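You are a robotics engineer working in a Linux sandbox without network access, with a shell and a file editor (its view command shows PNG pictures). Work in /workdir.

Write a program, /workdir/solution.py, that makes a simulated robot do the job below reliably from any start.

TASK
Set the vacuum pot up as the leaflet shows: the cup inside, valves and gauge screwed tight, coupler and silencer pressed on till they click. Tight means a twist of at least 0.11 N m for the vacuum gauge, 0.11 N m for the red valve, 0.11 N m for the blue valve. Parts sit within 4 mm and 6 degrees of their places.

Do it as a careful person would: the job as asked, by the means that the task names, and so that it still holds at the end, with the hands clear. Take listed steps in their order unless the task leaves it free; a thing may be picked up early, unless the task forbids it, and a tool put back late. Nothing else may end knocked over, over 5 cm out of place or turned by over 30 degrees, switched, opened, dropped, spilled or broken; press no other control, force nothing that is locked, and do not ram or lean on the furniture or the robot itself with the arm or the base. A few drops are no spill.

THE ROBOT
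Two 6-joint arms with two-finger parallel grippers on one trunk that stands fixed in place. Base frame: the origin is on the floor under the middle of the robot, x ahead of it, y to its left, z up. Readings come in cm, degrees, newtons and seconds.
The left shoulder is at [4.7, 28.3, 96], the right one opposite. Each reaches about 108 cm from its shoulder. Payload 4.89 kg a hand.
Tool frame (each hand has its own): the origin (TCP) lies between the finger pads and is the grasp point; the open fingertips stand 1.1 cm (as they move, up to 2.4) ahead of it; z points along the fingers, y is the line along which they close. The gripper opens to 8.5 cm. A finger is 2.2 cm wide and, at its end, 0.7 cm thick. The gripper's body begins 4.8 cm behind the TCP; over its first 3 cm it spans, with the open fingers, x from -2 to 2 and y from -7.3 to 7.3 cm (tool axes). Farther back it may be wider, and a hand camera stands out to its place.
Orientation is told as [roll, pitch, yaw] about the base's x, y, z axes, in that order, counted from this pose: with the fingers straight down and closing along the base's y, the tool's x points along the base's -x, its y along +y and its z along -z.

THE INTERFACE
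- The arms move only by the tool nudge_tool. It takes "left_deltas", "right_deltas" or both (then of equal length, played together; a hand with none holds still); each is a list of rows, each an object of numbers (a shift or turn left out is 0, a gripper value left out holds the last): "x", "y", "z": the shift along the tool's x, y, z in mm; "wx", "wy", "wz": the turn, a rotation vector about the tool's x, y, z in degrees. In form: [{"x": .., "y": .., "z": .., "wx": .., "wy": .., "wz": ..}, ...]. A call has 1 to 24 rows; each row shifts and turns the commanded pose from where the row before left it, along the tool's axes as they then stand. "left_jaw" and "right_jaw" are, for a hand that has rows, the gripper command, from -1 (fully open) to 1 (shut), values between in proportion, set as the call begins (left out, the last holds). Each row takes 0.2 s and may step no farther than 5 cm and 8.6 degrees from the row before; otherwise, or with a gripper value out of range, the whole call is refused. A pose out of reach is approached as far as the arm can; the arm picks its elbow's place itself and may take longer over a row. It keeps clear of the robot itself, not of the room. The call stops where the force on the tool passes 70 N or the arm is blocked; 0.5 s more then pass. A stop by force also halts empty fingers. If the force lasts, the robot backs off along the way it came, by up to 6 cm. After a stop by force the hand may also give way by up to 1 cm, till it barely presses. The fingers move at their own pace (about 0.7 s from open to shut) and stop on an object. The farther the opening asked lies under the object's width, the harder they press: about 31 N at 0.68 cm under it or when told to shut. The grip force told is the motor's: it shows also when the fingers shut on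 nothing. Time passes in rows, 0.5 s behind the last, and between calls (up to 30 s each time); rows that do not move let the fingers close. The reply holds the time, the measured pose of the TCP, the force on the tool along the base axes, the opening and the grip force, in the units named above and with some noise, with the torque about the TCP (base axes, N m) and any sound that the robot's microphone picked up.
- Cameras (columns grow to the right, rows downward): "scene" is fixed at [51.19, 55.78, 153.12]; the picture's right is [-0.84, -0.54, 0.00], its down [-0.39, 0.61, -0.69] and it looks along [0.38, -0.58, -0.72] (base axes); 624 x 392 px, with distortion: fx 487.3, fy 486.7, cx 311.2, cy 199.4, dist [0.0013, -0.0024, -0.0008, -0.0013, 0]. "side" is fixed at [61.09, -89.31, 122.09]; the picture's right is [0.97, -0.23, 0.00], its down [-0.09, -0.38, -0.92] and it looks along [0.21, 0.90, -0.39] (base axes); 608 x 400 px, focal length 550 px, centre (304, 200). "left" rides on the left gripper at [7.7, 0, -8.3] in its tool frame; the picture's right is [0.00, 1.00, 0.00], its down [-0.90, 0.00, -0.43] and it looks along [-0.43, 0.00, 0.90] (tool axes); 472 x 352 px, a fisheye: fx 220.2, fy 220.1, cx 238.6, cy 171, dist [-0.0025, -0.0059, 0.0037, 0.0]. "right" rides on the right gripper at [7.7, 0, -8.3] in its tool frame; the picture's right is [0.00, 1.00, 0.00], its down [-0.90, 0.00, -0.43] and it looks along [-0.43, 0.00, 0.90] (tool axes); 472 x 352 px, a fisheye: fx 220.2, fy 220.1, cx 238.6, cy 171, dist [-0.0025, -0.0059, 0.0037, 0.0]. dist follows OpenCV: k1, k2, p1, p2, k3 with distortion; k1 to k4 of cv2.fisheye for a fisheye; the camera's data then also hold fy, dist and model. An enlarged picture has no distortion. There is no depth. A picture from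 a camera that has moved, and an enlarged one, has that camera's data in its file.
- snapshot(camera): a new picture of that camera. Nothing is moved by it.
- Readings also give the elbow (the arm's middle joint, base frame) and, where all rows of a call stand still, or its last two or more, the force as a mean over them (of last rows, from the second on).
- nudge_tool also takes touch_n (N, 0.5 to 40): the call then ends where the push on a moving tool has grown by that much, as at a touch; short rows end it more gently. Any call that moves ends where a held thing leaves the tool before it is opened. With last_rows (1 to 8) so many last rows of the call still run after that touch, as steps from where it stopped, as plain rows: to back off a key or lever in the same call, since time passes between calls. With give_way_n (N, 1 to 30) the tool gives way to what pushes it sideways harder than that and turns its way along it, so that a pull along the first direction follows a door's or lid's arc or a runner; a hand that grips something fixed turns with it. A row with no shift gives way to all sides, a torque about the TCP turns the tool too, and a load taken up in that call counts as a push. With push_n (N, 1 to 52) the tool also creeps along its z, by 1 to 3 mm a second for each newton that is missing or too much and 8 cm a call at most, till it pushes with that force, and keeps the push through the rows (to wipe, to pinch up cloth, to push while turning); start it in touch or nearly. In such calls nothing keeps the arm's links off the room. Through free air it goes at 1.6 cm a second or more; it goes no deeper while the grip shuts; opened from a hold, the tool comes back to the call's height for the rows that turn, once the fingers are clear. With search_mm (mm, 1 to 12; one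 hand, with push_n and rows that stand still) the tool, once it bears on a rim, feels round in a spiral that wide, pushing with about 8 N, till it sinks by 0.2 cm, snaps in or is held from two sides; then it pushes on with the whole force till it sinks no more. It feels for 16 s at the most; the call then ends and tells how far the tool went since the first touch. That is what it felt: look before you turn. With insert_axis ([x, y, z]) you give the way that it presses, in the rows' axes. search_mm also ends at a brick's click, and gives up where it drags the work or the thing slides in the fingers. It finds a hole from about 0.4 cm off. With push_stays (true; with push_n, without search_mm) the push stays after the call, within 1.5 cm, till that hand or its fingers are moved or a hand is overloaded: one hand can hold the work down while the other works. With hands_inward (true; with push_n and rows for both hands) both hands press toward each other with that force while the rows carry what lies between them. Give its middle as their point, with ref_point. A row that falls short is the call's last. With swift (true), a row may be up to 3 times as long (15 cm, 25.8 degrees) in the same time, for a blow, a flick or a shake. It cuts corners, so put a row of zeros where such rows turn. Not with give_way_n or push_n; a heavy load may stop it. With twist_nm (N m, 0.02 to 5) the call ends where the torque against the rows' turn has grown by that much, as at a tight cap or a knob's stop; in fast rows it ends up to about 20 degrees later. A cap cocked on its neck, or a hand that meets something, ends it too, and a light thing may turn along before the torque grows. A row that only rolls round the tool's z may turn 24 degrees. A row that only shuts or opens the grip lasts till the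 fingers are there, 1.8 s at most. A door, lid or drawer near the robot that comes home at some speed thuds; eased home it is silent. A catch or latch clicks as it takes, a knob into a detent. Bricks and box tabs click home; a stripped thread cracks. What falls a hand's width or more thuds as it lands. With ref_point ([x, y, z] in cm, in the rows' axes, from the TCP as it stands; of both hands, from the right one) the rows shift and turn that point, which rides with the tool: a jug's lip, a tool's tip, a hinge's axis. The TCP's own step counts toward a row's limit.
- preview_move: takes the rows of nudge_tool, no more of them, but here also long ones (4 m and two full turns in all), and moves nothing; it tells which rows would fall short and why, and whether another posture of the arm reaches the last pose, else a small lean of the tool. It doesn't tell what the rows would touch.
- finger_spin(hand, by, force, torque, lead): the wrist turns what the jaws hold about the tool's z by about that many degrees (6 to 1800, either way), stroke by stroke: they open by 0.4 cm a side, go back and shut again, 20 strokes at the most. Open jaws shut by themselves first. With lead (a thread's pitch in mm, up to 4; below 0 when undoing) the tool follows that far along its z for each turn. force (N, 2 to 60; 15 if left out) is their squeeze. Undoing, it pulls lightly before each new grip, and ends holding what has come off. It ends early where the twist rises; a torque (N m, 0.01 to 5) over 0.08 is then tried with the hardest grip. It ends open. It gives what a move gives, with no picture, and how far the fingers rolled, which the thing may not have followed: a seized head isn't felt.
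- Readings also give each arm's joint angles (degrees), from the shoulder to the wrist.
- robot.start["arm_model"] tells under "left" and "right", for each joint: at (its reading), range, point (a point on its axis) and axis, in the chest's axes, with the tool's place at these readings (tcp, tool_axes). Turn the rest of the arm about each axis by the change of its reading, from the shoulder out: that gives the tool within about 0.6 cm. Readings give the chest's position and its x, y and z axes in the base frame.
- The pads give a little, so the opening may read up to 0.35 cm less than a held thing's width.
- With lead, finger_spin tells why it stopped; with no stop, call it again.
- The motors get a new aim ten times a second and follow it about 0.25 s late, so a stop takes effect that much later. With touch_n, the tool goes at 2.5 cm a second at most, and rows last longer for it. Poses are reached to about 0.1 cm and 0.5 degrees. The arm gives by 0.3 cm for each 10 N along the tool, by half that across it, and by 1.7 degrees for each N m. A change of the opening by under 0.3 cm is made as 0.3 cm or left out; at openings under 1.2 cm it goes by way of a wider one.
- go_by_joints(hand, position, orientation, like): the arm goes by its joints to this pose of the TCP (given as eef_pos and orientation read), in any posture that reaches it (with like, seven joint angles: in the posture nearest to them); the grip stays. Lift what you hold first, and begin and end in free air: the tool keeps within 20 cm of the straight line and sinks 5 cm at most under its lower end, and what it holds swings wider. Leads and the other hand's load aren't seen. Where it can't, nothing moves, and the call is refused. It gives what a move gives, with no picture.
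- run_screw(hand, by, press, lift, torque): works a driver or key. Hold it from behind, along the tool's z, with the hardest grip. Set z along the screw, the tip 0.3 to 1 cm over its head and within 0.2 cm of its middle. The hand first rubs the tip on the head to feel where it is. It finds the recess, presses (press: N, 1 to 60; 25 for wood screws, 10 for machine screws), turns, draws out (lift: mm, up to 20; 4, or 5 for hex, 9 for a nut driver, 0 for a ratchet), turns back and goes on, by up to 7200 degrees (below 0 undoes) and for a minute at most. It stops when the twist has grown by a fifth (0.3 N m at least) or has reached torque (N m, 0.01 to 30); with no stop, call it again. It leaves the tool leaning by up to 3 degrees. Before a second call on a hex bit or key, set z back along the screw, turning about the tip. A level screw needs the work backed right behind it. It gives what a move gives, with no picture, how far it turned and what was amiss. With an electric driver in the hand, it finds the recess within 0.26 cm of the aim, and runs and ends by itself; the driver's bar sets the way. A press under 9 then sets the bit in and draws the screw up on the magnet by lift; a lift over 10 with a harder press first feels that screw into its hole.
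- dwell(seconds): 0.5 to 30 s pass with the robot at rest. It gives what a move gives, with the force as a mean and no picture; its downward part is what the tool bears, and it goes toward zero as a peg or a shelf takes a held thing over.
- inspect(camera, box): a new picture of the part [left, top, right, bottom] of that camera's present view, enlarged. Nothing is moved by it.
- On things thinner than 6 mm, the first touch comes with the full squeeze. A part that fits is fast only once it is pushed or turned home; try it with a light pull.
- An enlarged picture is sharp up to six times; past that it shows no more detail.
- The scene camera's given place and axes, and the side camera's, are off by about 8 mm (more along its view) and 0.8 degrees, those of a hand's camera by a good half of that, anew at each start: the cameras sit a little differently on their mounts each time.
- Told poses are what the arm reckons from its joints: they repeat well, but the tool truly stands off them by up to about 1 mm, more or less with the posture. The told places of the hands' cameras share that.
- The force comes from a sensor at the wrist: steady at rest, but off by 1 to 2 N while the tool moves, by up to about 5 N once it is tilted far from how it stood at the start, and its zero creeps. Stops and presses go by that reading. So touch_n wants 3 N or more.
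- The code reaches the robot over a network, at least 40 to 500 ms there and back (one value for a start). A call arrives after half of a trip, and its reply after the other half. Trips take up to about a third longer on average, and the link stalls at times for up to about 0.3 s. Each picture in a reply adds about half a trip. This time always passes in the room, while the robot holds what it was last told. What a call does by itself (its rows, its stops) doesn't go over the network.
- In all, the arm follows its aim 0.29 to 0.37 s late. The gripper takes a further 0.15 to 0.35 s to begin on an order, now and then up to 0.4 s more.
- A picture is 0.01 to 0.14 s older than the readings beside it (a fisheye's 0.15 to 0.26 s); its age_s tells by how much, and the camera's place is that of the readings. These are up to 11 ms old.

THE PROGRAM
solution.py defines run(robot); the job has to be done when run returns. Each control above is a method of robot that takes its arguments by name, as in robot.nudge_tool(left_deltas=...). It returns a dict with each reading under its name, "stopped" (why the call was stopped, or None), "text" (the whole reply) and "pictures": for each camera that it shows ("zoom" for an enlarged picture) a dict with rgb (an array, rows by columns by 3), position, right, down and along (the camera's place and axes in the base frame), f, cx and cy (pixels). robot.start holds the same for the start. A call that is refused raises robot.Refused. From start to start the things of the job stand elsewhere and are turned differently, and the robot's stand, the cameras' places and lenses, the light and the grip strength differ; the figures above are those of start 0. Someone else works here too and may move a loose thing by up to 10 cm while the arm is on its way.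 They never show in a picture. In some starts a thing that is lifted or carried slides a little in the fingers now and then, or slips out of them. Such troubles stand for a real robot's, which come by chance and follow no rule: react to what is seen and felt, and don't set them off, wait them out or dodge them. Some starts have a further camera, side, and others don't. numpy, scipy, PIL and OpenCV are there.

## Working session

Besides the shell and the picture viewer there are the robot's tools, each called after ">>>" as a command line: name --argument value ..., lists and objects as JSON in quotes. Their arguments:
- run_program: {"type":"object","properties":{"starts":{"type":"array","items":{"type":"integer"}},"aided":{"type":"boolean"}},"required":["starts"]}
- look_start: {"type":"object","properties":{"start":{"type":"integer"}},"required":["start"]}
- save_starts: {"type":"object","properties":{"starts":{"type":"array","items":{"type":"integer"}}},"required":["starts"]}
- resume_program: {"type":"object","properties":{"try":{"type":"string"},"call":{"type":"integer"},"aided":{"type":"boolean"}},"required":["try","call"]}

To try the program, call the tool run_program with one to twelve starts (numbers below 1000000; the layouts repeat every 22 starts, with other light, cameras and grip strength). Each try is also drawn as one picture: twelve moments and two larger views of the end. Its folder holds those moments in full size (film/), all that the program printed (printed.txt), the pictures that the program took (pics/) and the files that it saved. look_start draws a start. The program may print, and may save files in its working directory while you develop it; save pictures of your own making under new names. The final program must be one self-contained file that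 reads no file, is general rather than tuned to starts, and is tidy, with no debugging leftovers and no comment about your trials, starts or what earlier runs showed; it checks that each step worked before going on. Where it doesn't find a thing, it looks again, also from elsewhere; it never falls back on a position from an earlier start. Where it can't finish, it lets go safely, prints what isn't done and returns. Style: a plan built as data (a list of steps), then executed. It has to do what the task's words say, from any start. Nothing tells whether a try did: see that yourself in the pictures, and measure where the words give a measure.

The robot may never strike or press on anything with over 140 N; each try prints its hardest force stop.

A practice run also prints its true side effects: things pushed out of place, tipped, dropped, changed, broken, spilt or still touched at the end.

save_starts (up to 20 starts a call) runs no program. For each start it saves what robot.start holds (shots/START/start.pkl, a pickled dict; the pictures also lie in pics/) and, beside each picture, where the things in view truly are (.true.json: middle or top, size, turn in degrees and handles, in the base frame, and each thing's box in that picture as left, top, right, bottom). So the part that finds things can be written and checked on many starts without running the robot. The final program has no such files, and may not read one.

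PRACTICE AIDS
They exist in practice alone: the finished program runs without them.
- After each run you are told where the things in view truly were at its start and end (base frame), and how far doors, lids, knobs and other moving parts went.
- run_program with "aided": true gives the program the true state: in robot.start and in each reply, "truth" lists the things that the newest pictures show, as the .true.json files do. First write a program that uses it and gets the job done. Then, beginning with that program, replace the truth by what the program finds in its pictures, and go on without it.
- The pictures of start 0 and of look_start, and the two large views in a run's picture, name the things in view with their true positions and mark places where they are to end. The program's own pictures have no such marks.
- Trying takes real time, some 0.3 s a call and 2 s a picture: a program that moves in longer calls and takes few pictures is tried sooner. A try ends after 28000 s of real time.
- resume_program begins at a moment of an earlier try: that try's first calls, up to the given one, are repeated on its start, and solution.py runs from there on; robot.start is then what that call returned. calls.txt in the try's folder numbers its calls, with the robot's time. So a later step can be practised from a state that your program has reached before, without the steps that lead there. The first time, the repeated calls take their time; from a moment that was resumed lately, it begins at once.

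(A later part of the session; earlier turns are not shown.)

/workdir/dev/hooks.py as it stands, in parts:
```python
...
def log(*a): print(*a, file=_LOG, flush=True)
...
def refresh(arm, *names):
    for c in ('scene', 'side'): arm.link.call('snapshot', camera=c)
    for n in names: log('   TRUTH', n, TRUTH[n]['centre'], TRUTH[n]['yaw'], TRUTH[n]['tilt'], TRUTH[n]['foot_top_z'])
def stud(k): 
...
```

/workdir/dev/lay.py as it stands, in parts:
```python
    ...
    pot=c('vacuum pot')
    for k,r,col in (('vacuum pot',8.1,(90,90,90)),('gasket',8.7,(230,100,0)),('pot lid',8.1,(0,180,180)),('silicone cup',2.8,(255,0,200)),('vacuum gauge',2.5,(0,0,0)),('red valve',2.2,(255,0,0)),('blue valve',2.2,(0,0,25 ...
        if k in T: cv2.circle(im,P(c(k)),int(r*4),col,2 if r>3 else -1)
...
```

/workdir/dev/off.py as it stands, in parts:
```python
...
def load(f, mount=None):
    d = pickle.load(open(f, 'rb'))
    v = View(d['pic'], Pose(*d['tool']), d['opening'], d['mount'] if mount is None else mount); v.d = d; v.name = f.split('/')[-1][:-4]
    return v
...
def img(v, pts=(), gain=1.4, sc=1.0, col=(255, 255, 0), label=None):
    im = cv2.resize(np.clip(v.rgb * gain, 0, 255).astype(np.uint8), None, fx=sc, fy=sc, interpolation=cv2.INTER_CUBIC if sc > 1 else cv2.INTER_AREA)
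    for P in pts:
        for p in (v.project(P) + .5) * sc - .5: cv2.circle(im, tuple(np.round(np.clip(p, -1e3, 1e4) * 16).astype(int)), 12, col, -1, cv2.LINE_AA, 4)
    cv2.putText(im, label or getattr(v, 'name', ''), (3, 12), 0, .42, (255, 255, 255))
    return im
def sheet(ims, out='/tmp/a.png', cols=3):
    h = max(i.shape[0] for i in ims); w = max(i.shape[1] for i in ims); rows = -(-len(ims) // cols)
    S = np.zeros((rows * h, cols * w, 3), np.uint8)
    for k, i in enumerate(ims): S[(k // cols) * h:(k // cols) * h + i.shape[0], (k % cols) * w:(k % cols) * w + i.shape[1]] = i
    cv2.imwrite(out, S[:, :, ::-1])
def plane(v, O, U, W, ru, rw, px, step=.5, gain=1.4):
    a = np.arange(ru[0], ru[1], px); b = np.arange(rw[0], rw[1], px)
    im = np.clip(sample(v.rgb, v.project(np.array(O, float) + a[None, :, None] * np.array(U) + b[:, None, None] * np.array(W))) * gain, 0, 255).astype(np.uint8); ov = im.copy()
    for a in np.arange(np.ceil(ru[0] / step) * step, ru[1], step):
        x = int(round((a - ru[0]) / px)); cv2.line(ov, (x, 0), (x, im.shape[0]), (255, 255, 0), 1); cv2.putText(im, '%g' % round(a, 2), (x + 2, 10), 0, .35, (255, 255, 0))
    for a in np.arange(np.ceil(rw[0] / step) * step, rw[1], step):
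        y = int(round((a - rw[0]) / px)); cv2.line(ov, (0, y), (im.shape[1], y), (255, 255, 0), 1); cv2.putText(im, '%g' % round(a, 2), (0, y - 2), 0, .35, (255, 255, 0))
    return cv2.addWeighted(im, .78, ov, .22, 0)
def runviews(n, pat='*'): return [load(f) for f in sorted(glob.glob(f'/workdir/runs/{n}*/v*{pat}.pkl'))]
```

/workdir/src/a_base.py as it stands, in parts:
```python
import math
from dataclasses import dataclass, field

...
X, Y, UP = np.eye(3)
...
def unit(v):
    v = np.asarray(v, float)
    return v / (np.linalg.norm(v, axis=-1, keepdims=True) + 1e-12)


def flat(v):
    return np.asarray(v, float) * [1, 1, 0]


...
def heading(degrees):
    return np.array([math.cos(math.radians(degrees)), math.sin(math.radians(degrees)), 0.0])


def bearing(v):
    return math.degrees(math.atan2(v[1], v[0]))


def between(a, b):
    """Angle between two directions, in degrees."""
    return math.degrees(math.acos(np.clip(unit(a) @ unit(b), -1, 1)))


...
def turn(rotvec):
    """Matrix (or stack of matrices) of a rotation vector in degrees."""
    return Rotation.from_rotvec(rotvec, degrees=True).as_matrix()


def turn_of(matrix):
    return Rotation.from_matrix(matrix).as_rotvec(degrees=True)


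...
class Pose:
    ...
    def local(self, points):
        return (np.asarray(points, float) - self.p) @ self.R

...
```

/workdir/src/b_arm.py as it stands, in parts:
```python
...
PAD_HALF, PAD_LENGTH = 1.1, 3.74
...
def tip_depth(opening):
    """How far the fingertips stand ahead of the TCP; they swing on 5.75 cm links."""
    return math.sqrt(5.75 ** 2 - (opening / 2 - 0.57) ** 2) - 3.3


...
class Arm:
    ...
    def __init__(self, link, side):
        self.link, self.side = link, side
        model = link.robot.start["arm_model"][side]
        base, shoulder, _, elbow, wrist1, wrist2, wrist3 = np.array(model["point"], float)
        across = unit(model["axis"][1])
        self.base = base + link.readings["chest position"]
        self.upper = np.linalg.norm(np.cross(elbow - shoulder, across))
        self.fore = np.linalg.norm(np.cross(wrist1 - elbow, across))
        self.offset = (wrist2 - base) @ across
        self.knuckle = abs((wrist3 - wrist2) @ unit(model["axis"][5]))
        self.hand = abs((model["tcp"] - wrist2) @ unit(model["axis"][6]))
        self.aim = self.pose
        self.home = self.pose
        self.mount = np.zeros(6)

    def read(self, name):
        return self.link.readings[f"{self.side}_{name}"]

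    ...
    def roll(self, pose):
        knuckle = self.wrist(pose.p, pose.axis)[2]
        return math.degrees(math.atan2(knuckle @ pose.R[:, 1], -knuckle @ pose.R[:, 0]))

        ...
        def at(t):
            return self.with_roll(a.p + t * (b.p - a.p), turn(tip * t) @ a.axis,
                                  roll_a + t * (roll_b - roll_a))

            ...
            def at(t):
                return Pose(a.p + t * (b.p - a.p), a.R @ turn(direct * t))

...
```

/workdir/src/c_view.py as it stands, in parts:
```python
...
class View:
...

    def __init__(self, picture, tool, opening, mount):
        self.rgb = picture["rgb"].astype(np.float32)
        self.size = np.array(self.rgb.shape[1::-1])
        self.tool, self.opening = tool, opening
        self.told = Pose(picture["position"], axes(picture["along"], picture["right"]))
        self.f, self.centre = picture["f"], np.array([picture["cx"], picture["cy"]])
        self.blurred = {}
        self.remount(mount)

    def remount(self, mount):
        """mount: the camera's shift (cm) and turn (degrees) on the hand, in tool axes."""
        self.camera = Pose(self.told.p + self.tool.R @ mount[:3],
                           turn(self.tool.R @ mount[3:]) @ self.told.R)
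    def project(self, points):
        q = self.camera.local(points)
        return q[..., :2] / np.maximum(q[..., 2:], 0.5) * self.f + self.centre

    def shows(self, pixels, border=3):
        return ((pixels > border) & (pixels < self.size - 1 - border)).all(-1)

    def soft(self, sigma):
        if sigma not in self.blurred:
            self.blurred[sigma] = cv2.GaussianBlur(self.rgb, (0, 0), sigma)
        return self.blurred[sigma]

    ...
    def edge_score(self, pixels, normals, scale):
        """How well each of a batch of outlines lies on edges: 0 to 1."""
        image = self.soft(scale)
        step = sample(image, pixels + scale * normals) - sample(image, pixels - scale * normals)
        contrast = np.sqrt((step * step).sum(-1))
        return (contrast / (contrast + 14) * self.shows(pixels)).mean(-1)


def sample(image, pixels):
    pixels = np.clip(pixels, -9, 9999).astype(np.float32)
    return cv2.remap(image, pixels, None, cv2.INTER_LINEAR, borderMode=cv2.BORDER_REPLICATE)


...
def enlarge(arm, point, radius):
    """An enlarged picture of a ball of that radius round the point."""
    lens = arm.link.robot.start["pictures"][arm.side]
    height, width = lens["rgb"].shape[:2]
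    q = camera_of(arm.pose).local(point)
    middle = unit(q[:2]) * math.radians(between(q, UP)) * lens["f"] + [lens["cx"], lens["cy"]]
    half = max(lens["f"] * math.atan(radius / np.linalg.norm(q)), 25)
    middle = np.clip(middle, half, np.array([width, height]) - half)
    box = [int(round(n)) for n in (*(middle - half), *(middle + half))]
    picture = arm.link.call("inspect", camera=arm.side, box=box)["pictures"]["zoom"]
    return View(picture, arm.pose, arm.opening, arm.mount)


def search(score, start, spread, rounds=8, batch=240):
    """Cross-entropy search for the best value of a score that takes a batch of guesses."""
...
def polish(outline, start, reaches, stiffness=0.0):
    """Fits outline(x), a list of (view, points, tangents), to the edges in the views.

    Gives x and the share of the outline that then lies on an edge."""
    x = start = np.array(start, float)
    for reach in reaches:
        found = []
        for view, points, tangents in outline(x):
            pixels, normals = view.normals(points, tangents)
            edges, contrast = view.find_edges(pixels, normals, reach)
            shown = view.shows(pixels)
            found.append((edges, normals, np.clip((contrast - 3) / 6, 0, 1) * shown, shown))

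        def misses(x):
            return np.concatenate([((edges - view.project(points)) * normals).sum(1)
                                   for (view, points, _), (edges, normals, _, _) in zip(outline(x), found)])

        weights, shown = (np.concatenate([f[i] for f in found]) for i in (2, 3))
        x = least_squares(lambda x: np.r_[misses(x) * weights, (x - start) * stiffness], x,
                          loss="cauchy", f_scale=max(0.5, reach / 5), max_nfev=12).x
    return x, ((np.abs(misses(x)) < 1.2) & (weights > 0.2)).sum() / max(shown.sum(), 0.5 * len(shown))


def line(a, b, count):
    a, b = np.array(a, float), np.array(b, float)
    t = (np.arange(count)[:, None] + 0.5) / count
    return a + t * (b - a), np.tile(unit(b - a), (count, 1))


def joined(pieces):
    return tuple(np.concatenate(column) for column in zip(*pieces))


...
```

View /tmp/a.png

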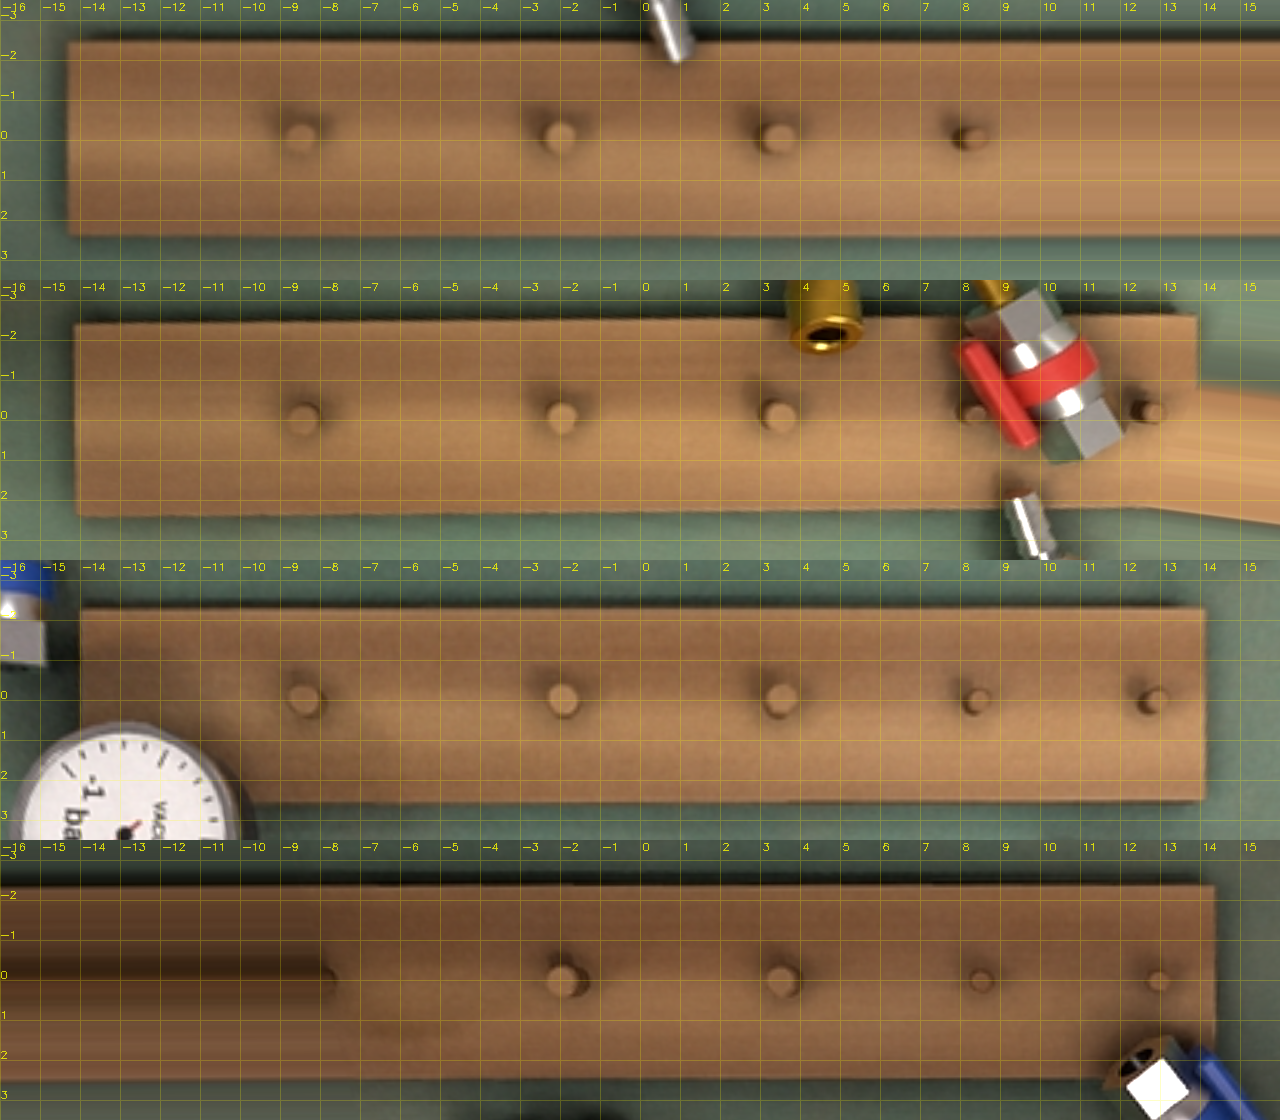

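```bash
cd /workdir; cat > src/d_shape.py <<'E'


# ---------------------------------------------------------------- shapes (cm; z is a thing's axis)

# Colour: middle and half-width of log(red / green), log(blue / green) and log(brightness / table's).
COLOURS = {
    "table": ((-0.15, -0.17, -0.20), (0.15, 0.16, 1.10)),
    "wood": ((0.36, -0.36, 0.05), (0.16, 0.18, 0.90)),
    "steel": ((0.08, -0.04, 0.30), (0.14, 0.12, 1.30)),
    "white": ((0.06, -0.03, 0.80), (0.14, 0.14, 0.50)),
    "black": ((0.05, -0.02, -1.10), (0.18, 0.18, 0.70)),
    "brass": ((0.30, -1.10, -0.20), (0.22, 0.55, 1.20)),
    "bronze": ((0.45, -0.55, -0.15), (0.18, 0.22, 0.80)),
    "red": ((1.15, -0.10, -0.10), (0.45, 0.20, 1.00)),
    "rubber": ((0.80, -0.40, -0.05), (0.30, 0.22, 0.90)),
    "pink": ((0.62, 0.18, 0.50), (0.28, 0.18, 0.70)),
    "blue": ((-0.45, 0.62, -0.20), (0.35, 0.38, 1.10)),
}
GAP_CAP = 3.0


def circle(count):
    angles = 2 * np.pi * (np.arange(count) + 0.5) / count
    return np.column_stack([np.cos(angles), np.sin(angles), np.zeros(count)])


def scatter(count):
    """Points spread evenly over the unit square, as two columns."""
    k = np.arange(count)[:, None]
    return (k + 0.5) / count, k * 0.618034 % 1


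def polygon_gap(corners, points):
    """Signed distance of points from a polygon."""
    sides = np.roll(corners, -1, 0) - corners
    x, y = points[:, :1] - corners[:, 0], points[:, 1:2] - corners[:, 1]
    dx, dy = sides.T
    t = np.clip((x * dx + y * dy) / (dx * dx + dy * dy), 0, 1)
    crossed = ((y < 0) != (y < dy)) & ((x * dy < y * dx) == (dy > 0))
    return np.sqrt(((x - t * dx) ** 2 + (y - t * dy) ** 2).min(1)) * (1 - 2 * (crossed.sum(1) % 2))


class Turned:
    """A solid of revolution. profile: its corners (radius, height, colour of the face that follows),
    outwards along the bottom and then upwards; rims: the corners that show as edges."""

    def __init__(self, profile, rims=(), hub=(0, 0, 0)):
        self.corners = np.array([corner[:2] for corner in profile], float)
        self.colours = [corner[2] if corner[2:] else None for corner in profile]
        self.rims, self.hub = self.corners[list(rims)], np.array(hub, float)
        self.section = np.where(self.corners[:, :1] == 0, self.corners - [9, 0], self.corners)
        self.hull = np.vstack([self.hub + r * circle(20) + z * UP for r, z in self.corners])

    def faces(self):
        for a, b, colour in zip(self.corners, np.roll(self.corners, -1, 0), self.colours):
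            if a[0] + b[0] > 0:
                yield a, b - a, colour

    def gap(self, points):
        q = points - self.hub
        return polygon_gap(self.section, np.column_stack([np.hypot(q[:, 0], q[:, 1]), q[:, 2]]))

    def skin(self, density):
        for (r, z), (dr, dz), colour in self.faces():
            area = math.pi * (2 * r + dr) * math.hypot(dr, dz)
            t, angle = scatter(math.ceil(area * density(colour)) + 5)
            out = np.hstack([np.cos(2 * np.pi * angle), np.sin(2 * np.pi * angle), 0 * t])
            yield self.hub + (r + t * dr) * out + (z + t * dz) * UP, unit(dz * out - dr * UP), colour

    def edges(self, eye):
        for r, z in self.rims:
            out = circle(int(np.clip(30 * r, 16, 90)))
            yield self.hub + r * out + z * UP, np.cross(UP, out)
        eye = eye - self.hub
        for (r, z), (dr, dz), colour in self.faces():
            if colour and dz > 0.5:
                cosine = (r + dr / dz * (eye[2] - z)) / max(math.hypot(*eye[:2]), 1e-6)
                for sign in (-1, 1) if abs(cosine) < 0.95 else ():
                    out = heading(bearing(eye) + sign * math.degrees(math.acos(cosine)))
                    foot = self.hub + r * out + z * UP
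                    yield line(foot, foot + dr * out + dz * UP, int(dz / 0.16))


class Prism:
    """A convex polygon (anticlockwise) drawn out from one height to another."""

    def __init__(self, corners, low, high, colour=None):
        self.corners, self.low, self.high, self.colour = np.array(corners, float), low, high, colour
        self.foot = np.column_stack([self.corners, np.full(len(corners), low)])
        self.rise = (high - low) * UP
        self.hull = np.vstack([self.foot, self.foot + self.rise])

    def sides(self):
        return zip(self.foot, np.roll(self.foot, -1, 0))

    def gap(self, points):
        across = polygon_gap(self.corners, points)
        along = np.maximum(self.low - points[:, 2], points[:, 2] - self.high)
        return np.where((across > 0) & (along > 0), np.hypot(across, along), np.maximum(across, along))

    def skin(self, density):
        middle = self.foot.mean(0)
        for a, b in self.sides():
            s, t = scatter(math.ceil(np.linalg.norm(np.cross(b - a, self.rise)) * density(self.colour)))
            yield a + s * (b - a) + t * self.rise, unit(np.cross(b - a, UP)) + 0 * s, self.colour
            s, t = scatter(math.ceil(np.cross(a - middle, b - middle)[2] / 2 * density(self.colour)))
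            fan = middle + np.sqrt(s) * (a + t * (b - a) - middle)
            yield fan, -UP + 0 * s, self.colour
            yield fan + self.rise, UP + 0 * s, self.colour

    def edges(self, eye=None, spacing=0.25):
        for a, b in self.sides():
            for start, end in ((a, b), (a + self.rise, b + self.rise), (a, a + self.rise)):
                yield line(start, end, int(np.clip(np.linalg.norm(end - start) / spacing, 2, 30)))


def block(x, y, z, colour=None):
    return Prism([(x[0], y[0]), (x[1], y[0]), (x[1], y[1]), (x[0], y[1])], *z, colour)


def rod(radius, low, high, hub=(0, 0, 0)):
    return Turned([(0, low), (radius, low), (radius, high), (0, high)], hub=hub)


class Shape:
    """A thing's solid, with spots on its skin to compare with pictures.

    keyed: whether a turn about its axis shows. stress: colours that count for more."""

    def __init__(self, pieces, keyed=False, stress=None):
        self.pieces, self.keyed = pieces, keyed
        self.boxes = [(piece.hull.min(0) - GAP_CAP, piece.hull.max(0) + GAP_CAP) for piece in pieces]
        self.hull = np.vstack([piece.hull for piece in pieces])
        self.height = self.hull[:, 2].max()
        self.middle = UP * self.height / 2
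        self.radius = np.linalg.norm(self.hull - self.middle, axis=1).max()
        if stress is not None:
            self.spots, self.normals, self.tones, self.tolerances = self.dotted(stress)

    def dotted(self, stress, count=320):
        def faces(scale):
            return [face for piece in self.pieces
                    for face in piece.skin(lambda colour: scale * stress.get(colour, 1)) if face[2]]

        scale = 20 * count / sum(len(spots) for spots, _, _ in faces(20))
        return joined([(spots, normals, *(np.tile(c, (len(spots), 1)) for c in COLOURS[colour]))
                       for spots, normals, colour in faces(scale)])

    def gap(self, points):
        gaps = np.full(len(points), GAP_CAP)
        for piece, (low, high) in zip(self.pieces, self.boxes):
            near = ((points > low) & (points < high)).all(1)
            if near.any():
                gaps[near] = np.minimum(gaps[near], piece.gap(points[near]))
        return gaps

    def edges(self, eye):
        return joined([edge for piece in self.pieces for edge in piece.edges(eye)])


def gap(points, solids):
    """How far points are from the nearest of the (shape, pose) pairs, up to GAP_CAP."""
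    listed = points.reshape(-1, 3)
    gaps = np.full(len(listed), GAP_CAP)
    for shape, pose in solids:
        near = ((listed - pose(shape.middle)) ** 2).sum(1) < (shape.radius + GAP_CAP) ** 2
        if near.any():
            gaps[near] = np.minimum(gaps[near], shape.gap(pose.local(listed[near])))
    return gaps.reshape(points.shape[:-1])


def in_sight(points, eye, solids):
    """Which of the points the eye sees past the solids."""
    way, left = unit(eye - points), np.linalg.norm(eye - points, axis=1) - 1
    seen, gone = np.ones(len(points), bool), np.full(len(points), 0.12)
    for _ in range(32):
        live = np.flatnonzero(seen & (gone < left))
        gaps = gap(points[live] + way[live] * gone[live, None], solids)
        seen[live] = gaps > -0.04
        gone[live] += np.maximum(gaps + 0.07, 0.14)
    return seen


def valve_shape(colour):
    hexagon = [1.1 * heading(60 * k)[:2] for k in range(6)]
    return Shape([
        Prism(hexagon, 0, 1.1, "steel"), Prism(hexagon, 3.3, 4.3, "steel"),
        Turned([(0, 1.1), (0.9, 1.1, "steel"), (1.1, 1.72), (1.14, 1.72, colour), (1.14, 2.62),
                (1.1, 2.62, "steel"), (0.9, 3.3), (0, 3.3)], rims=(3, 4)),
        Turned([(0, 4.3), (0.42, 4.3, "brass"), (0.42, 5.25), (0.3, 5.4, "brass"), (0, 5.4)], rims=(3,)),
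        block((1.25, 1.7), (-0.42, 0.42), (0.9, 3.8), colour)],
        keyed=True, stress={colour: 2.5, "brass": 6})


def stud_shape(name, washer):
    return Turned([(0, 1.2), (1.65, 1.2), (1.65, 1.3, washer), (1.02, 1.3), (1.0, 1.7, "brass"), (0.5, 1.7, "brass"),
                   (0.5, 2.5), (0.4, 2.65, "brass"), (0, 2.65)], rims=(2, 7), hub=STUDS[name])


STUDS = {"gauge": 4.5 * heading(90), "blue valve": 4.5 * heading(210), "red valve": 4.5 * heading(330)}
SHAPES = {
    "pot": Shape([Turned([(0, 0), (7.4, 0), (7.4, 8.1), (8.03, 8.1), (8.03, 8.5, "steel"), (7.17, 8.5),
                          (7.17, 0.5), (3.35, 0.5), (3.35, 1.2, "steel"), (2.65, 1.2), (2.65, 0.9), (0, 0.9)],
                         rims=(4, 5, 8, 9))], stress={}),
    "gasket": Shape([Turned([(8.15, 0), (8.65, 0, "rubber"), (8.65, 1.8, "rubber"), (8.4, 1.8, "rubber"),
                             (8.15, 1.5), (8.15, 1.08, "rubber"), (7.0, 1.08), (7.0, 0.7), (8.15, 0.7)],
                            rims=(1, 2, 6, 7))], stress={}),
    "lid": Shape([Turned([(0, 0), (8.1, 0), (8.1, 1.2), (0, 1.2)], rims=(2,)),
                  Turned([(0, 1.2), (1.2, 1.2, "black"), (1.2, 3.3, "black"), (0.9, 3.6, "black"), (0, 3.6)]),
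                  stud_shape("gauge", "black"), stud_shape("blue valve", "blue"), stud_shape("red valve", "red")],
                 keyed=True, stress={"red": 4, "blue": 4, "brass": 2}),
    "cup": Shape([Turned([(0, 0), (2.3, 0), (2.85, 6), (2.66, 6), (2.5, 4.3, "pink"), (0, 4.3)],
                         rims=(1, 2, 3, 4))], stress={}),
    "gauge": Shape([Turned([(0, 0), (0.86, 0, "brass"), (0.86, 1.1), (0.7, 1.1, "brass"), (0.7, 3.3, "black"),
                            (2.5, 3.3, "black"), (2.5, 4.9), (2.55, 4.9), (2.55, 5.4), (2.25, 5.4, "white"),
                            (0, 5.4)], rims=(5, 7, 8, 9))], stress={"white": 2, "brass": 2}),
    "red valve": valve_shape("red"),
    "blue valve": valve_shape("blue"),
    "silencer": Shape([Turned([(0, 0), (0.45, 0, "brass"), (0.87, 0, "brass"), (0.87, 1.35), (0.82, 1.35, "bronze"),
                               (0.58, 3.3), (0.35, 3.5, "bronze"), (0, 3.5)], rims=(1, 2, 3, 6))],
                      stress={"brass": 1.5}),
    "coupler": Shape([Turned([(0, 0), (0.45, 0, "steel"), (0.95, 0), (1.02, 0.35, "steel"), (1.02, 1.7),
                              (0.95, 1.7, "steel"), (0.95, 2.3, "steel"), (0.42, 2.7, "steel"), (0.42, 4.5, "steel"),
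                              (0, 4.5)], rims=(1, 2, 6, 8))], stress={}),
    "board": Shape([block((-14.5, 14.5), (-2.5, 2.5), (0, 0.9), "wood")]
                   + [rod(radius, 0.9, 1.9, (x, 0, 0)) for x, radius in
                      ((-8.5, 0.4), (-2.0, 0.4), (3.45, 0.4), (8.4, 0.3), (12.9, 0.3))], keyed=True, stress={}),
}

# The fingers' frame: its x is the tool's y, its y the tool's z.
FINGER_FRAME = Pose(np.zeros(3), np.column_stack([Y, UP, X]))
HAND_BODY = Shape([block((-2.1, 2.1), (-4.2, 4.2), (-11.4, -4.8)), rod(3.9, -20, -9.5), rod(6.0, -30, -18.5),
                   block((-5.5, -3.0), (-1.9, 1.9), (-13.1, -9.5)), block((3.0, 10.3), (-2.0, 2.0), (-12.4, -7.8))])


@lru_cache
def fingers(opening):
    y, tip = opening / 2, tip_depth(opening)
    outlines = [([(y, tip), (y, tip - PAD_LENGTH), (y + 0.66, tip - PAD_LENGTH), (y + 0.66, tip)], PAD_HALF),
                ([(y + 0.6, tip - 0.7), (y + 0.2, tip - 4.6), (y + 1.9, tip - 4.6), (y + 1.45, tip - 0.9)], PAD_HALF),
                ([(y + 0.3, tip - 3.9), (0.8, -5.0), (0.8, -9.0), (6.8, -9.0), (6.8, -6.6),
                  (y + 3.4, tip - 4.3), (y + 1.7, tip - 3.2)], 1.95)]
    return Shape([Prism((np.array(corners) * [sign, 1])[::sign], -half, half)
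                  for corners, half in outlines for sign in (1, -1)])
E
sed -i 's/^from dataclasses import dataclass, field/from dataclasses import dataclass, field\nfrom functools import lru_cache/' src/a_base.py
cat > src/e_fit.py <<'E'


# ---------------------------------------------------------------- finding a shape in pictures

@dataclass
class Sighting:
    pose: Pose
    colour: float
    outline: float

    @property
    def worth(self):
        return self.colour + self.outline


def likeness(tints, tones, tolerances):
    return 1 / (1 + (((tints - tones) / tolerances) ** 2).sum(-1) ** 2)


def colour_match(shape, turns, places, views, usable, every=1):
    """For a batch of poses: how well the skin's colours, and not its surroundings', match the views.

    usable(view, pixels) tells which of the spots may be looked at."""
    spots, normals, tones, tolerances = (a[::every].astype(np.float32) for a in (
        shape.spots, shape.normals, shape.tones, shape.tolerances))
    turns = np.swapaxes(turns, -1, -2).astype(np.float32)
    spots, normals = spots @ turns + places[:, None].astype(np.float32), normals @ turns
    inside = around = seen = beside = whole = 0
    for view in views:
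        facing = (normals * unit(view.camera.p - places - shape.middle @ turns)[:, None].astype(np.float32)).sum(-1)
        pixels = view.project(spots)
        shown = view.shows(pixels) * usable(view, pixels)
        front, limb = np.maximum(facing, 0), shown * (np.abs(facing) < 0.3)
        inside += (front * shown * likeness(sample(view.tints, pixels), tones, tolerances)).sum(1)
        halo = sample(view.tints, view.project(spots + 0.35 * normals))
        around += (limb * likeness(halo, tones, tolerances)).sum(1)
        seen, beside = seen + (front * shown).sum(1), beside + limb.sum(1)
        whole = np.maximum(whole, front.sum(1))
    return inside / np.maximum(seen, 0.3 * whole + 1e-6) - 0.5 * around / (beside + 3)


def nudged(shape, pose, x):
    """Turns and places of a pose shifted by x[:3] and turned about its middle by x[3:]."""
    rotvec = x[..., 3:]
    if not shape.keyed:
        rotvec = rotvec - (rotvec @ pose.axis)[..., None] * pose.axis
    turns = turn(rotvec) @ pose.R
    return turns, pose(shape.middle) + x[..., :3] - turns @ shape.middle


def moved(shape, pose, x):
    return Pose(*nudged(shape, pose, x)[::-1])


def visible_edges(shape, pose, view, others):
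    points, tangents = shape.edges(pose.local(view.camera.p))
    seen = view.shows(view.project(pose(points))) & in_sight(pose(points), view.camera.p, [(shape, pose)] + others)
    return points[seen], tangents[seen]


def refine(shape, pose, views, others, spread, rough=True):
    """The shape's pose near a guess. spread: how far off that may be (cm three times, degrees three times)."""
    spread = np.array(spread, float)
    blocking = {view: others + [(fingers(round(view.opening, 1)), view.tool @ FINGER_FRAME)] for view in views}
    guess = pose

    def strayed(turns, places):
        shift = places + turns @ shape.middle - guess(shape.middle)
        return np.concatenate([shift, turn_of(turns @ guess.R.T)], -1) / spread

    def cues():
        lifted = pose(shape.spots + 0.05 * shape.normals)
        averted = ((shape.normals @ pose.R.T) @ unit(views[0].camera.p - pose.p)) < 0
        spots = {view: in_sight(lifted, view.camera.p, blocking[view] + [(shape, pose)])
                 | (averted & in_sight(lifted, view.camera.p, blocking[view])) for view in views}
        return (lambda view, _: spots[view]), [(view, *visible_edges(shape, pose, view, blocking[view])) for view in views]

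    for scale, blur in ((1.0, 0.12), (0.35, 0.05)) if rough else ((0.5, 0.06),):
        usable, edges = cues()

        def score(xs):
            turns, places = nudged(shape, pose, xs)
            total = colour_match(shape, turns, places, views, usable) - 0.004 * (strayed(turns, places) ** 2).sum(1)
            for view, points, tangents in edges:
                if len(points) > 10:
                    pixels = view.project(points @ np.swapaxes(turns, 1, 2) + places[:, None])
                    width = round(max(1.0, blur * view.f / np.linalg.norm(view.camera.p - pose.p)))
                    across = view.normals(pose(points), tangents @ pose.R.T)[1]
                    total += view.edge_score(pixels, across, width) / len(views)
            return total

        pose = moved(shape, pose, search(score, np.zeros(6), spread * scale, 7, 160)[0])
    usable, edges = cues()
    edges = [edge for edge in edges if len(edge[1]) > 10]
    if not edges:
        return Sighting(pose, 0.0, 0.0)

    def outline(x):
        there = moved(shape, pose, x)
        return [(view, there(points), tangents @ there.R.T) for view, points, tangents in edges]

    x, share = polish(outline, np.zeros(6), (5, 3, 2), 1.5 / spread)
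    pose = moved(shape, pose, x)
    return Sighting(pose, colour_match(shape, pose.R[None], pose.p[None], views, usable)[0], share)
E
python3 - <<'E'
s=open('/workdir/src/c_view.py').read()
s=s.replace('''    def __init__(self, picture, tool, opening, mount):
''','''    def __init__(self, picture, tool, opening, mount, cast):
''').replace('''        self.remount(mount)

    def remount''','''        self.remount(mount)
        red, green, blue = np.moveaxis(self.soft(1.0) + 6, -1, 0)
        self.tints = np.log(np.dstack([red / green, blue / green, (red + green + blue) / 255])) - np.float32(cast)

    def remount''').replace("arm.opening, arm.mount)","arm.opening, arm.mount, arm.cast)").replace("np.abs(misses(x)) < 1.2","np.abs(misses(x)) < 1.5")
open('/workdir/src/c_view.py','w').write(s)
s=open('/workdir/src/b_arm.py').read()
s=s.replace("self.mount = np.zeros(6)","self.mount, self.cast = np.zeros(6), np.zeros(3)")
open('/workdir/src/b_arm.py','w').write(s)
s=open('/workdir/dev/off.py').read()
s=s.replace("d['mount'] if mount is None else mount)","d['mount'] if mount is None else mount, d.get('cast', np.zeros(3)))")
s+='''
NAMES = {'pot': 'vacuum pot', 'gasket': 'gasket', 'lid': 'pot lid', 'cup': 'silicone cup', 'gauge': 'vacuum gauge', 'red valve': 'red valve', 'blue valve': 'blue valve', 'silencer': 'silencer', 'coupler': 'hose coupler', 'board': 'fittings board'}
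def views(n, run='006'):
    vs = runviews(f'{run}_start{n}'); m = {v.d['side']: v.d['mount'] for v in vs}
    for v in vs: v.remount(m[v.d['side']])
    return vs
def drawn(v, shape, pose, others=(), crop=None, **kw):
    pts, _ = visible_edges(shape, pose, v, list(others) + [(fingers(round(v.opening, 1)), v.tool @ FINGER_FRAME)])
    return img(v, [pose(pts)] if len(pts) else [], **kw)
def boxmid(name, pose):
    h = SHAPES[name].hull; return pose((h.min(0) + h.max(0)) / 2)
'''
open('/workdir/dev/off.py','w').write(s)
E
cat > dev/t1.py <<'E'
from off import *
def attitudes(name, t):
    if name in ('pot','gasket','cup') or (name=='gauge' and t['tilt']<20): return [np.eye(3)]
    if name in ('lid','board'): return [turn(UP*t['yaw'])]
    tilt=t['tilt']
    return [turn(UP*y)@turn(Y*tilt)@turn(UP*s) for y in range(0,360,15) for s in ((90,150,210,270) if 'valve' in name else (0,))]
name=sys.argv[1]; S=SHAPES[name]; ims=[]; stats={}
for n in range(10):
    vs=views(n); t=vs[-1].d['truth'][NAMES[name]]; c=np.array(t['centre'])
    use=[v for v in vs if v.name.endswith(NAMES[name].replace(' ',''))] or sorted([v for v in vs if v.name.endswith('sur')],key=lambda v:np.linalg.norm(v.project(c)-236))[:2]
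    Rs=np.array(attitudes(name,t)); ps=c-Rs@S.middle
    t0=time.time()
    k=colour_match(S,Rs,ps,use,lambda v,p:1).argmax()
    f=refine(S,Pose(ps[k],Rs[k]),use,[],[.4,.4,.4,8,8,10] if S.radius<6 else [.4,.4,.4,1,1,3])
    print(n,'err',(boxmid(name,f.pose)-c).round(2),'tilt',round(between(f.pose.axis,UP),1),t['tilt'],'col %.2f out %.2f'%(f.colour,f.outline),'%.1fs'%(time.time()-t0))
    ims.append(drawn(use[0],S,f.pose,sc=.66))
    for v in use:
        P=f.pose(S.spots+.05*S.normals); ok=in_sight(P,v.camera.p,[(S,f.pose)])&v.shows(v.project(P))&((S.normals@f.pose.R.T)@unit(v.camera.p-c)>.35)
        T=sample(v.tints,v.project(f.pose(S.spots))[None])[0]
        for cn,(mu,_) in COLOURS.items():
            m=ok&(np.abs(S.tones-mu).sum(1)<1e-6)
            if m.any(): stats.setdefault(cn,[]).append(T[m])
for cn,a in stats.items():
    a=np.vstack(a); print(cn,len(a),*[np.percentile(a[:,i],[5,25,50,75,95]).round(2) for i in range(3)])
sheet(ims,cols=5,out='/tmp/%s.png'%name.replace(' ',''))
E
cd dev; for n in "red valve" silencer; do python3 t1.py "$n"; done
```

```text
0 err [0.09 0.01 0.09] tilt 101.2 100 col 0.65 out 0.45 1.1s
1 err [-0.1   0.01  0.3 ] tilt 89.8 90 col 0.59 out 0.57 1.0s
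2 err [-0.04  0.05  0.3 ] tilt 89.2 90 col 0.57 out 0.26 1.1s
3 err [ 0.08 -0.09  0.08] tilt 89.6 90 col 0.64 out 0.47 0.9s
4 err [0.01 0.05 0.34] tilt 88.4 90 col 0.64 out 0.46 0.7s
5 err [-0.06  0.04 -0.1 ] tilt 75.0 76 col 0.56 out 0.49 0.7s
6 err [0.07 0.   0.13] tilt 90.2 90 col 0.61 out 0.49 0.8s
7 err [-0.01  0.01 -0.  ] tilt 90.0 90 col 0.68 out 0.67 1.0s
8 err [ 0.04  0.   -0.07] tilt 90.8 90 col 0.63 out 0.58 1.1s
9 err [-0.04  0.02 -0.11] tilt 92.3 90 col 0.61 out 0.51 0.8s
steel 753 [-0.14  0.03  0.06  0.09  0.38] [-0.28 -0.16 -0.07 -0.03  0.01] [-0.59 -0.23  0.06  0.27  0.93]
brass 452 [0.03 0.22 0.29 0.32 0.36] [-1.32 -1.14 -1.06 -0.9  -0.46] [-0.79 -0.54 -0.31 -0.07  0.42]
red 920 [-0.05  0.85  1.12  1.2   1.31] [-0.26 -0.18 -0.14 -0.09 -0.03] [-0.71 -0.36 -0.2  -0.02  0.19]
0 err [ 0.05 -0.03  0.03] tilt 97.5 98 col 0.75 out 0.67 0.8s
1 err [0.13 0.06 0.09] tilt 97.3 98 col 0.79 out 0.75 0.5s
2 err [ 0.16 -0.01  0.03] tilt 96.0 98 col 0.83 out 0.67 0.5s
3 err [ 0.11 -0.07 -0.07] tilt 121.3 121 col 0.66 out 0.67 0.5s
4 err [ 0.14 -0.02 -0.03] tilt 96.7 98 col 0.82 out 0.66 0.5s
5 err [-0.01 -0.03  0.11] tilt 97.4 98 col 0.74 out 0.69 0.4s
6 err [ 0.05 -0.04 -0.03] tilt 97.3 98 col 0.79 out 0.59 0.5s
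7 err [ 0.02 -0.03  0.03] tilt 96.5 98 col 0.81 out 0.69 0.6s
8 err [ 0.05 -0.06  0.04] tilt 97.6 98 col 0.67 out 0.70 0.8s
9 err [-0.03  0.01 -0.02] tilt 97.1 98 col 0.77 out 0.78 0.8s
brass 1438 [0.12 0.25 0.29 0.32 0.37] [-1.36 -1.2  -1.11 -1.04 -0.82] [-0.9  -0.63 -0.36 -0.18  0.22]
bronze 873 [0.31 0.39 0.42 0.44 0.47] [-0.82 -0.72 -0.68 -0.63 -0.51] [-0.68 -0.51 -0.4  -0.28 -0.17]
```

View /tmp/redvalve.png

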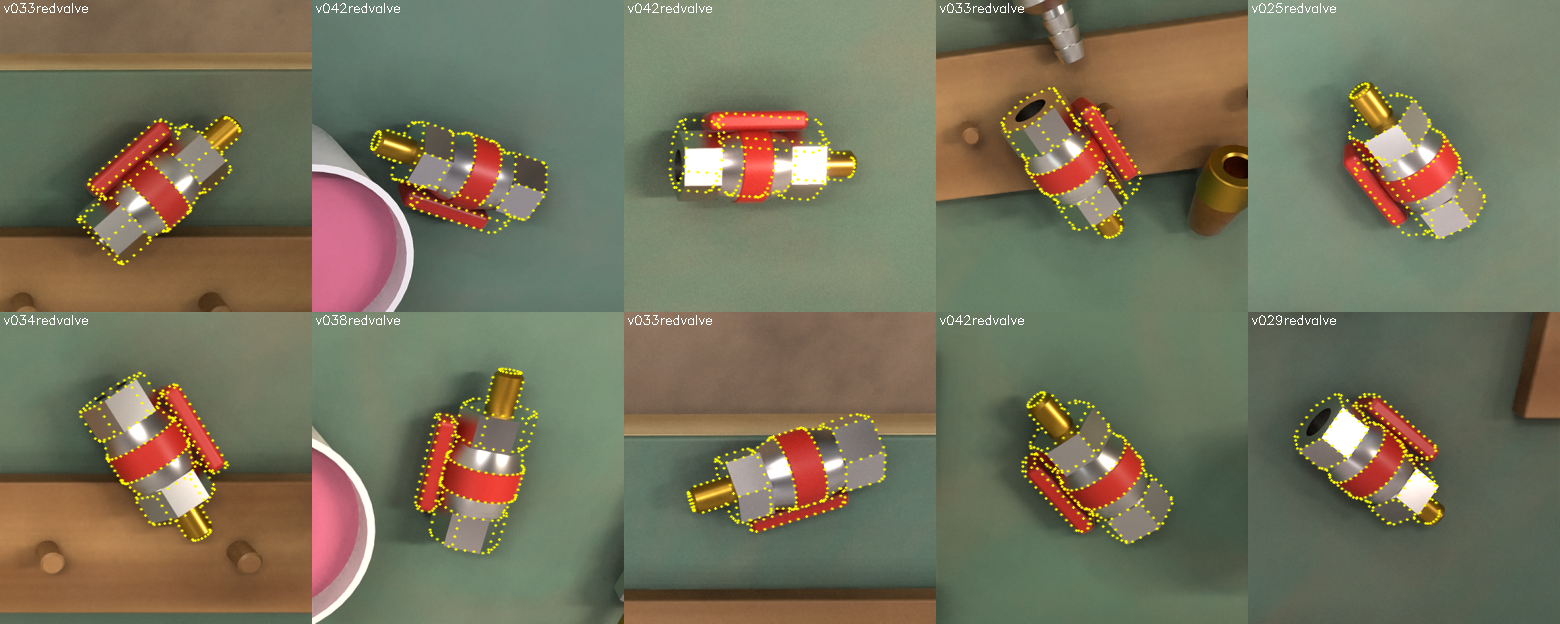

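```bash
cd /workdir/dev; cat > t2.py <<'E'
from off import *
ims=[]
for name,n in (('red valve',2),('red valve',4),('red valve',7),('blue valve',3),('blue valve',0),('blue valve',5)):
    S=SHAPES[name]; vs=views(n); t=vs[-1].d['truth'][NAMES[name]]; c=np.array(t['centre'])
    use=[v for v in vs if v.name.endswith(NAMES[name].replace(' ',''))]
    Rs=np.array([turn(UP*y)@turn(Y*90)@turn(UP*s) for y in range(0,360,15) for s in (90,270)]); ps=c-Rs@S.middle
    k=colour_match(S,Rs,ps,use,lambda v,p:1).argmax()
    f=refine(S,Pose(ps[k],Rs[k]),use,[],[.4,.4,.4,8,8,10]); P=f.pose
    lev=unit(flat(P.R[:,0])); print(name,n,t['centre'],t['yaw'],t['foot_top_z'],'axis z',P([0,0,2.7])[2].round(2),'lever elev',round(90-between(P.R[:,0],UP)))
    for v in use:
        ims.append(plane(v,P.p,P.axis,lev,(-.4,5.8),(-1.5,2.2),.0125)); e=P.local(v.camera.p); cv2.putText(ims[-1],'eye along %.0f side %.0f up %.0f'%(e[2],(v.camera.p-P.p)@lev,v.camera.p[2]-P.p[2]),(30,30),0,.5,(255,255,255))
sheet(ims,cols=3)
E
python3 t2.py
```

```text
red valve 2 [68.7, 15.7, 75.0] -179.0 [73.5, 76.5] axis z 75.14 lever elev -20
red valve 4 [67.5, -33.6, 75.0] -49.0 [73.5, 76.5] axis z 75.21 lever elev -19
red valve 7 [68.6, -10.6, 75.0] 19.0 [73.5, 76.5] axis z 75.09 lever elev -19
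blue valve 3 [66.0, -33.4, 75.0] 98.0 [73.5, 76.5] axis z 75.14 lever elev -7
blue valve 0 [71.0, 10.8, 75.0] 170.0 [73.5, 76.5] axis z 74.97 lever elev -14
blue valve 5 [84.1, 13.9, 75.0] 19.0 [73.7, 76.4] axis z 75.08 lever elev -13
```

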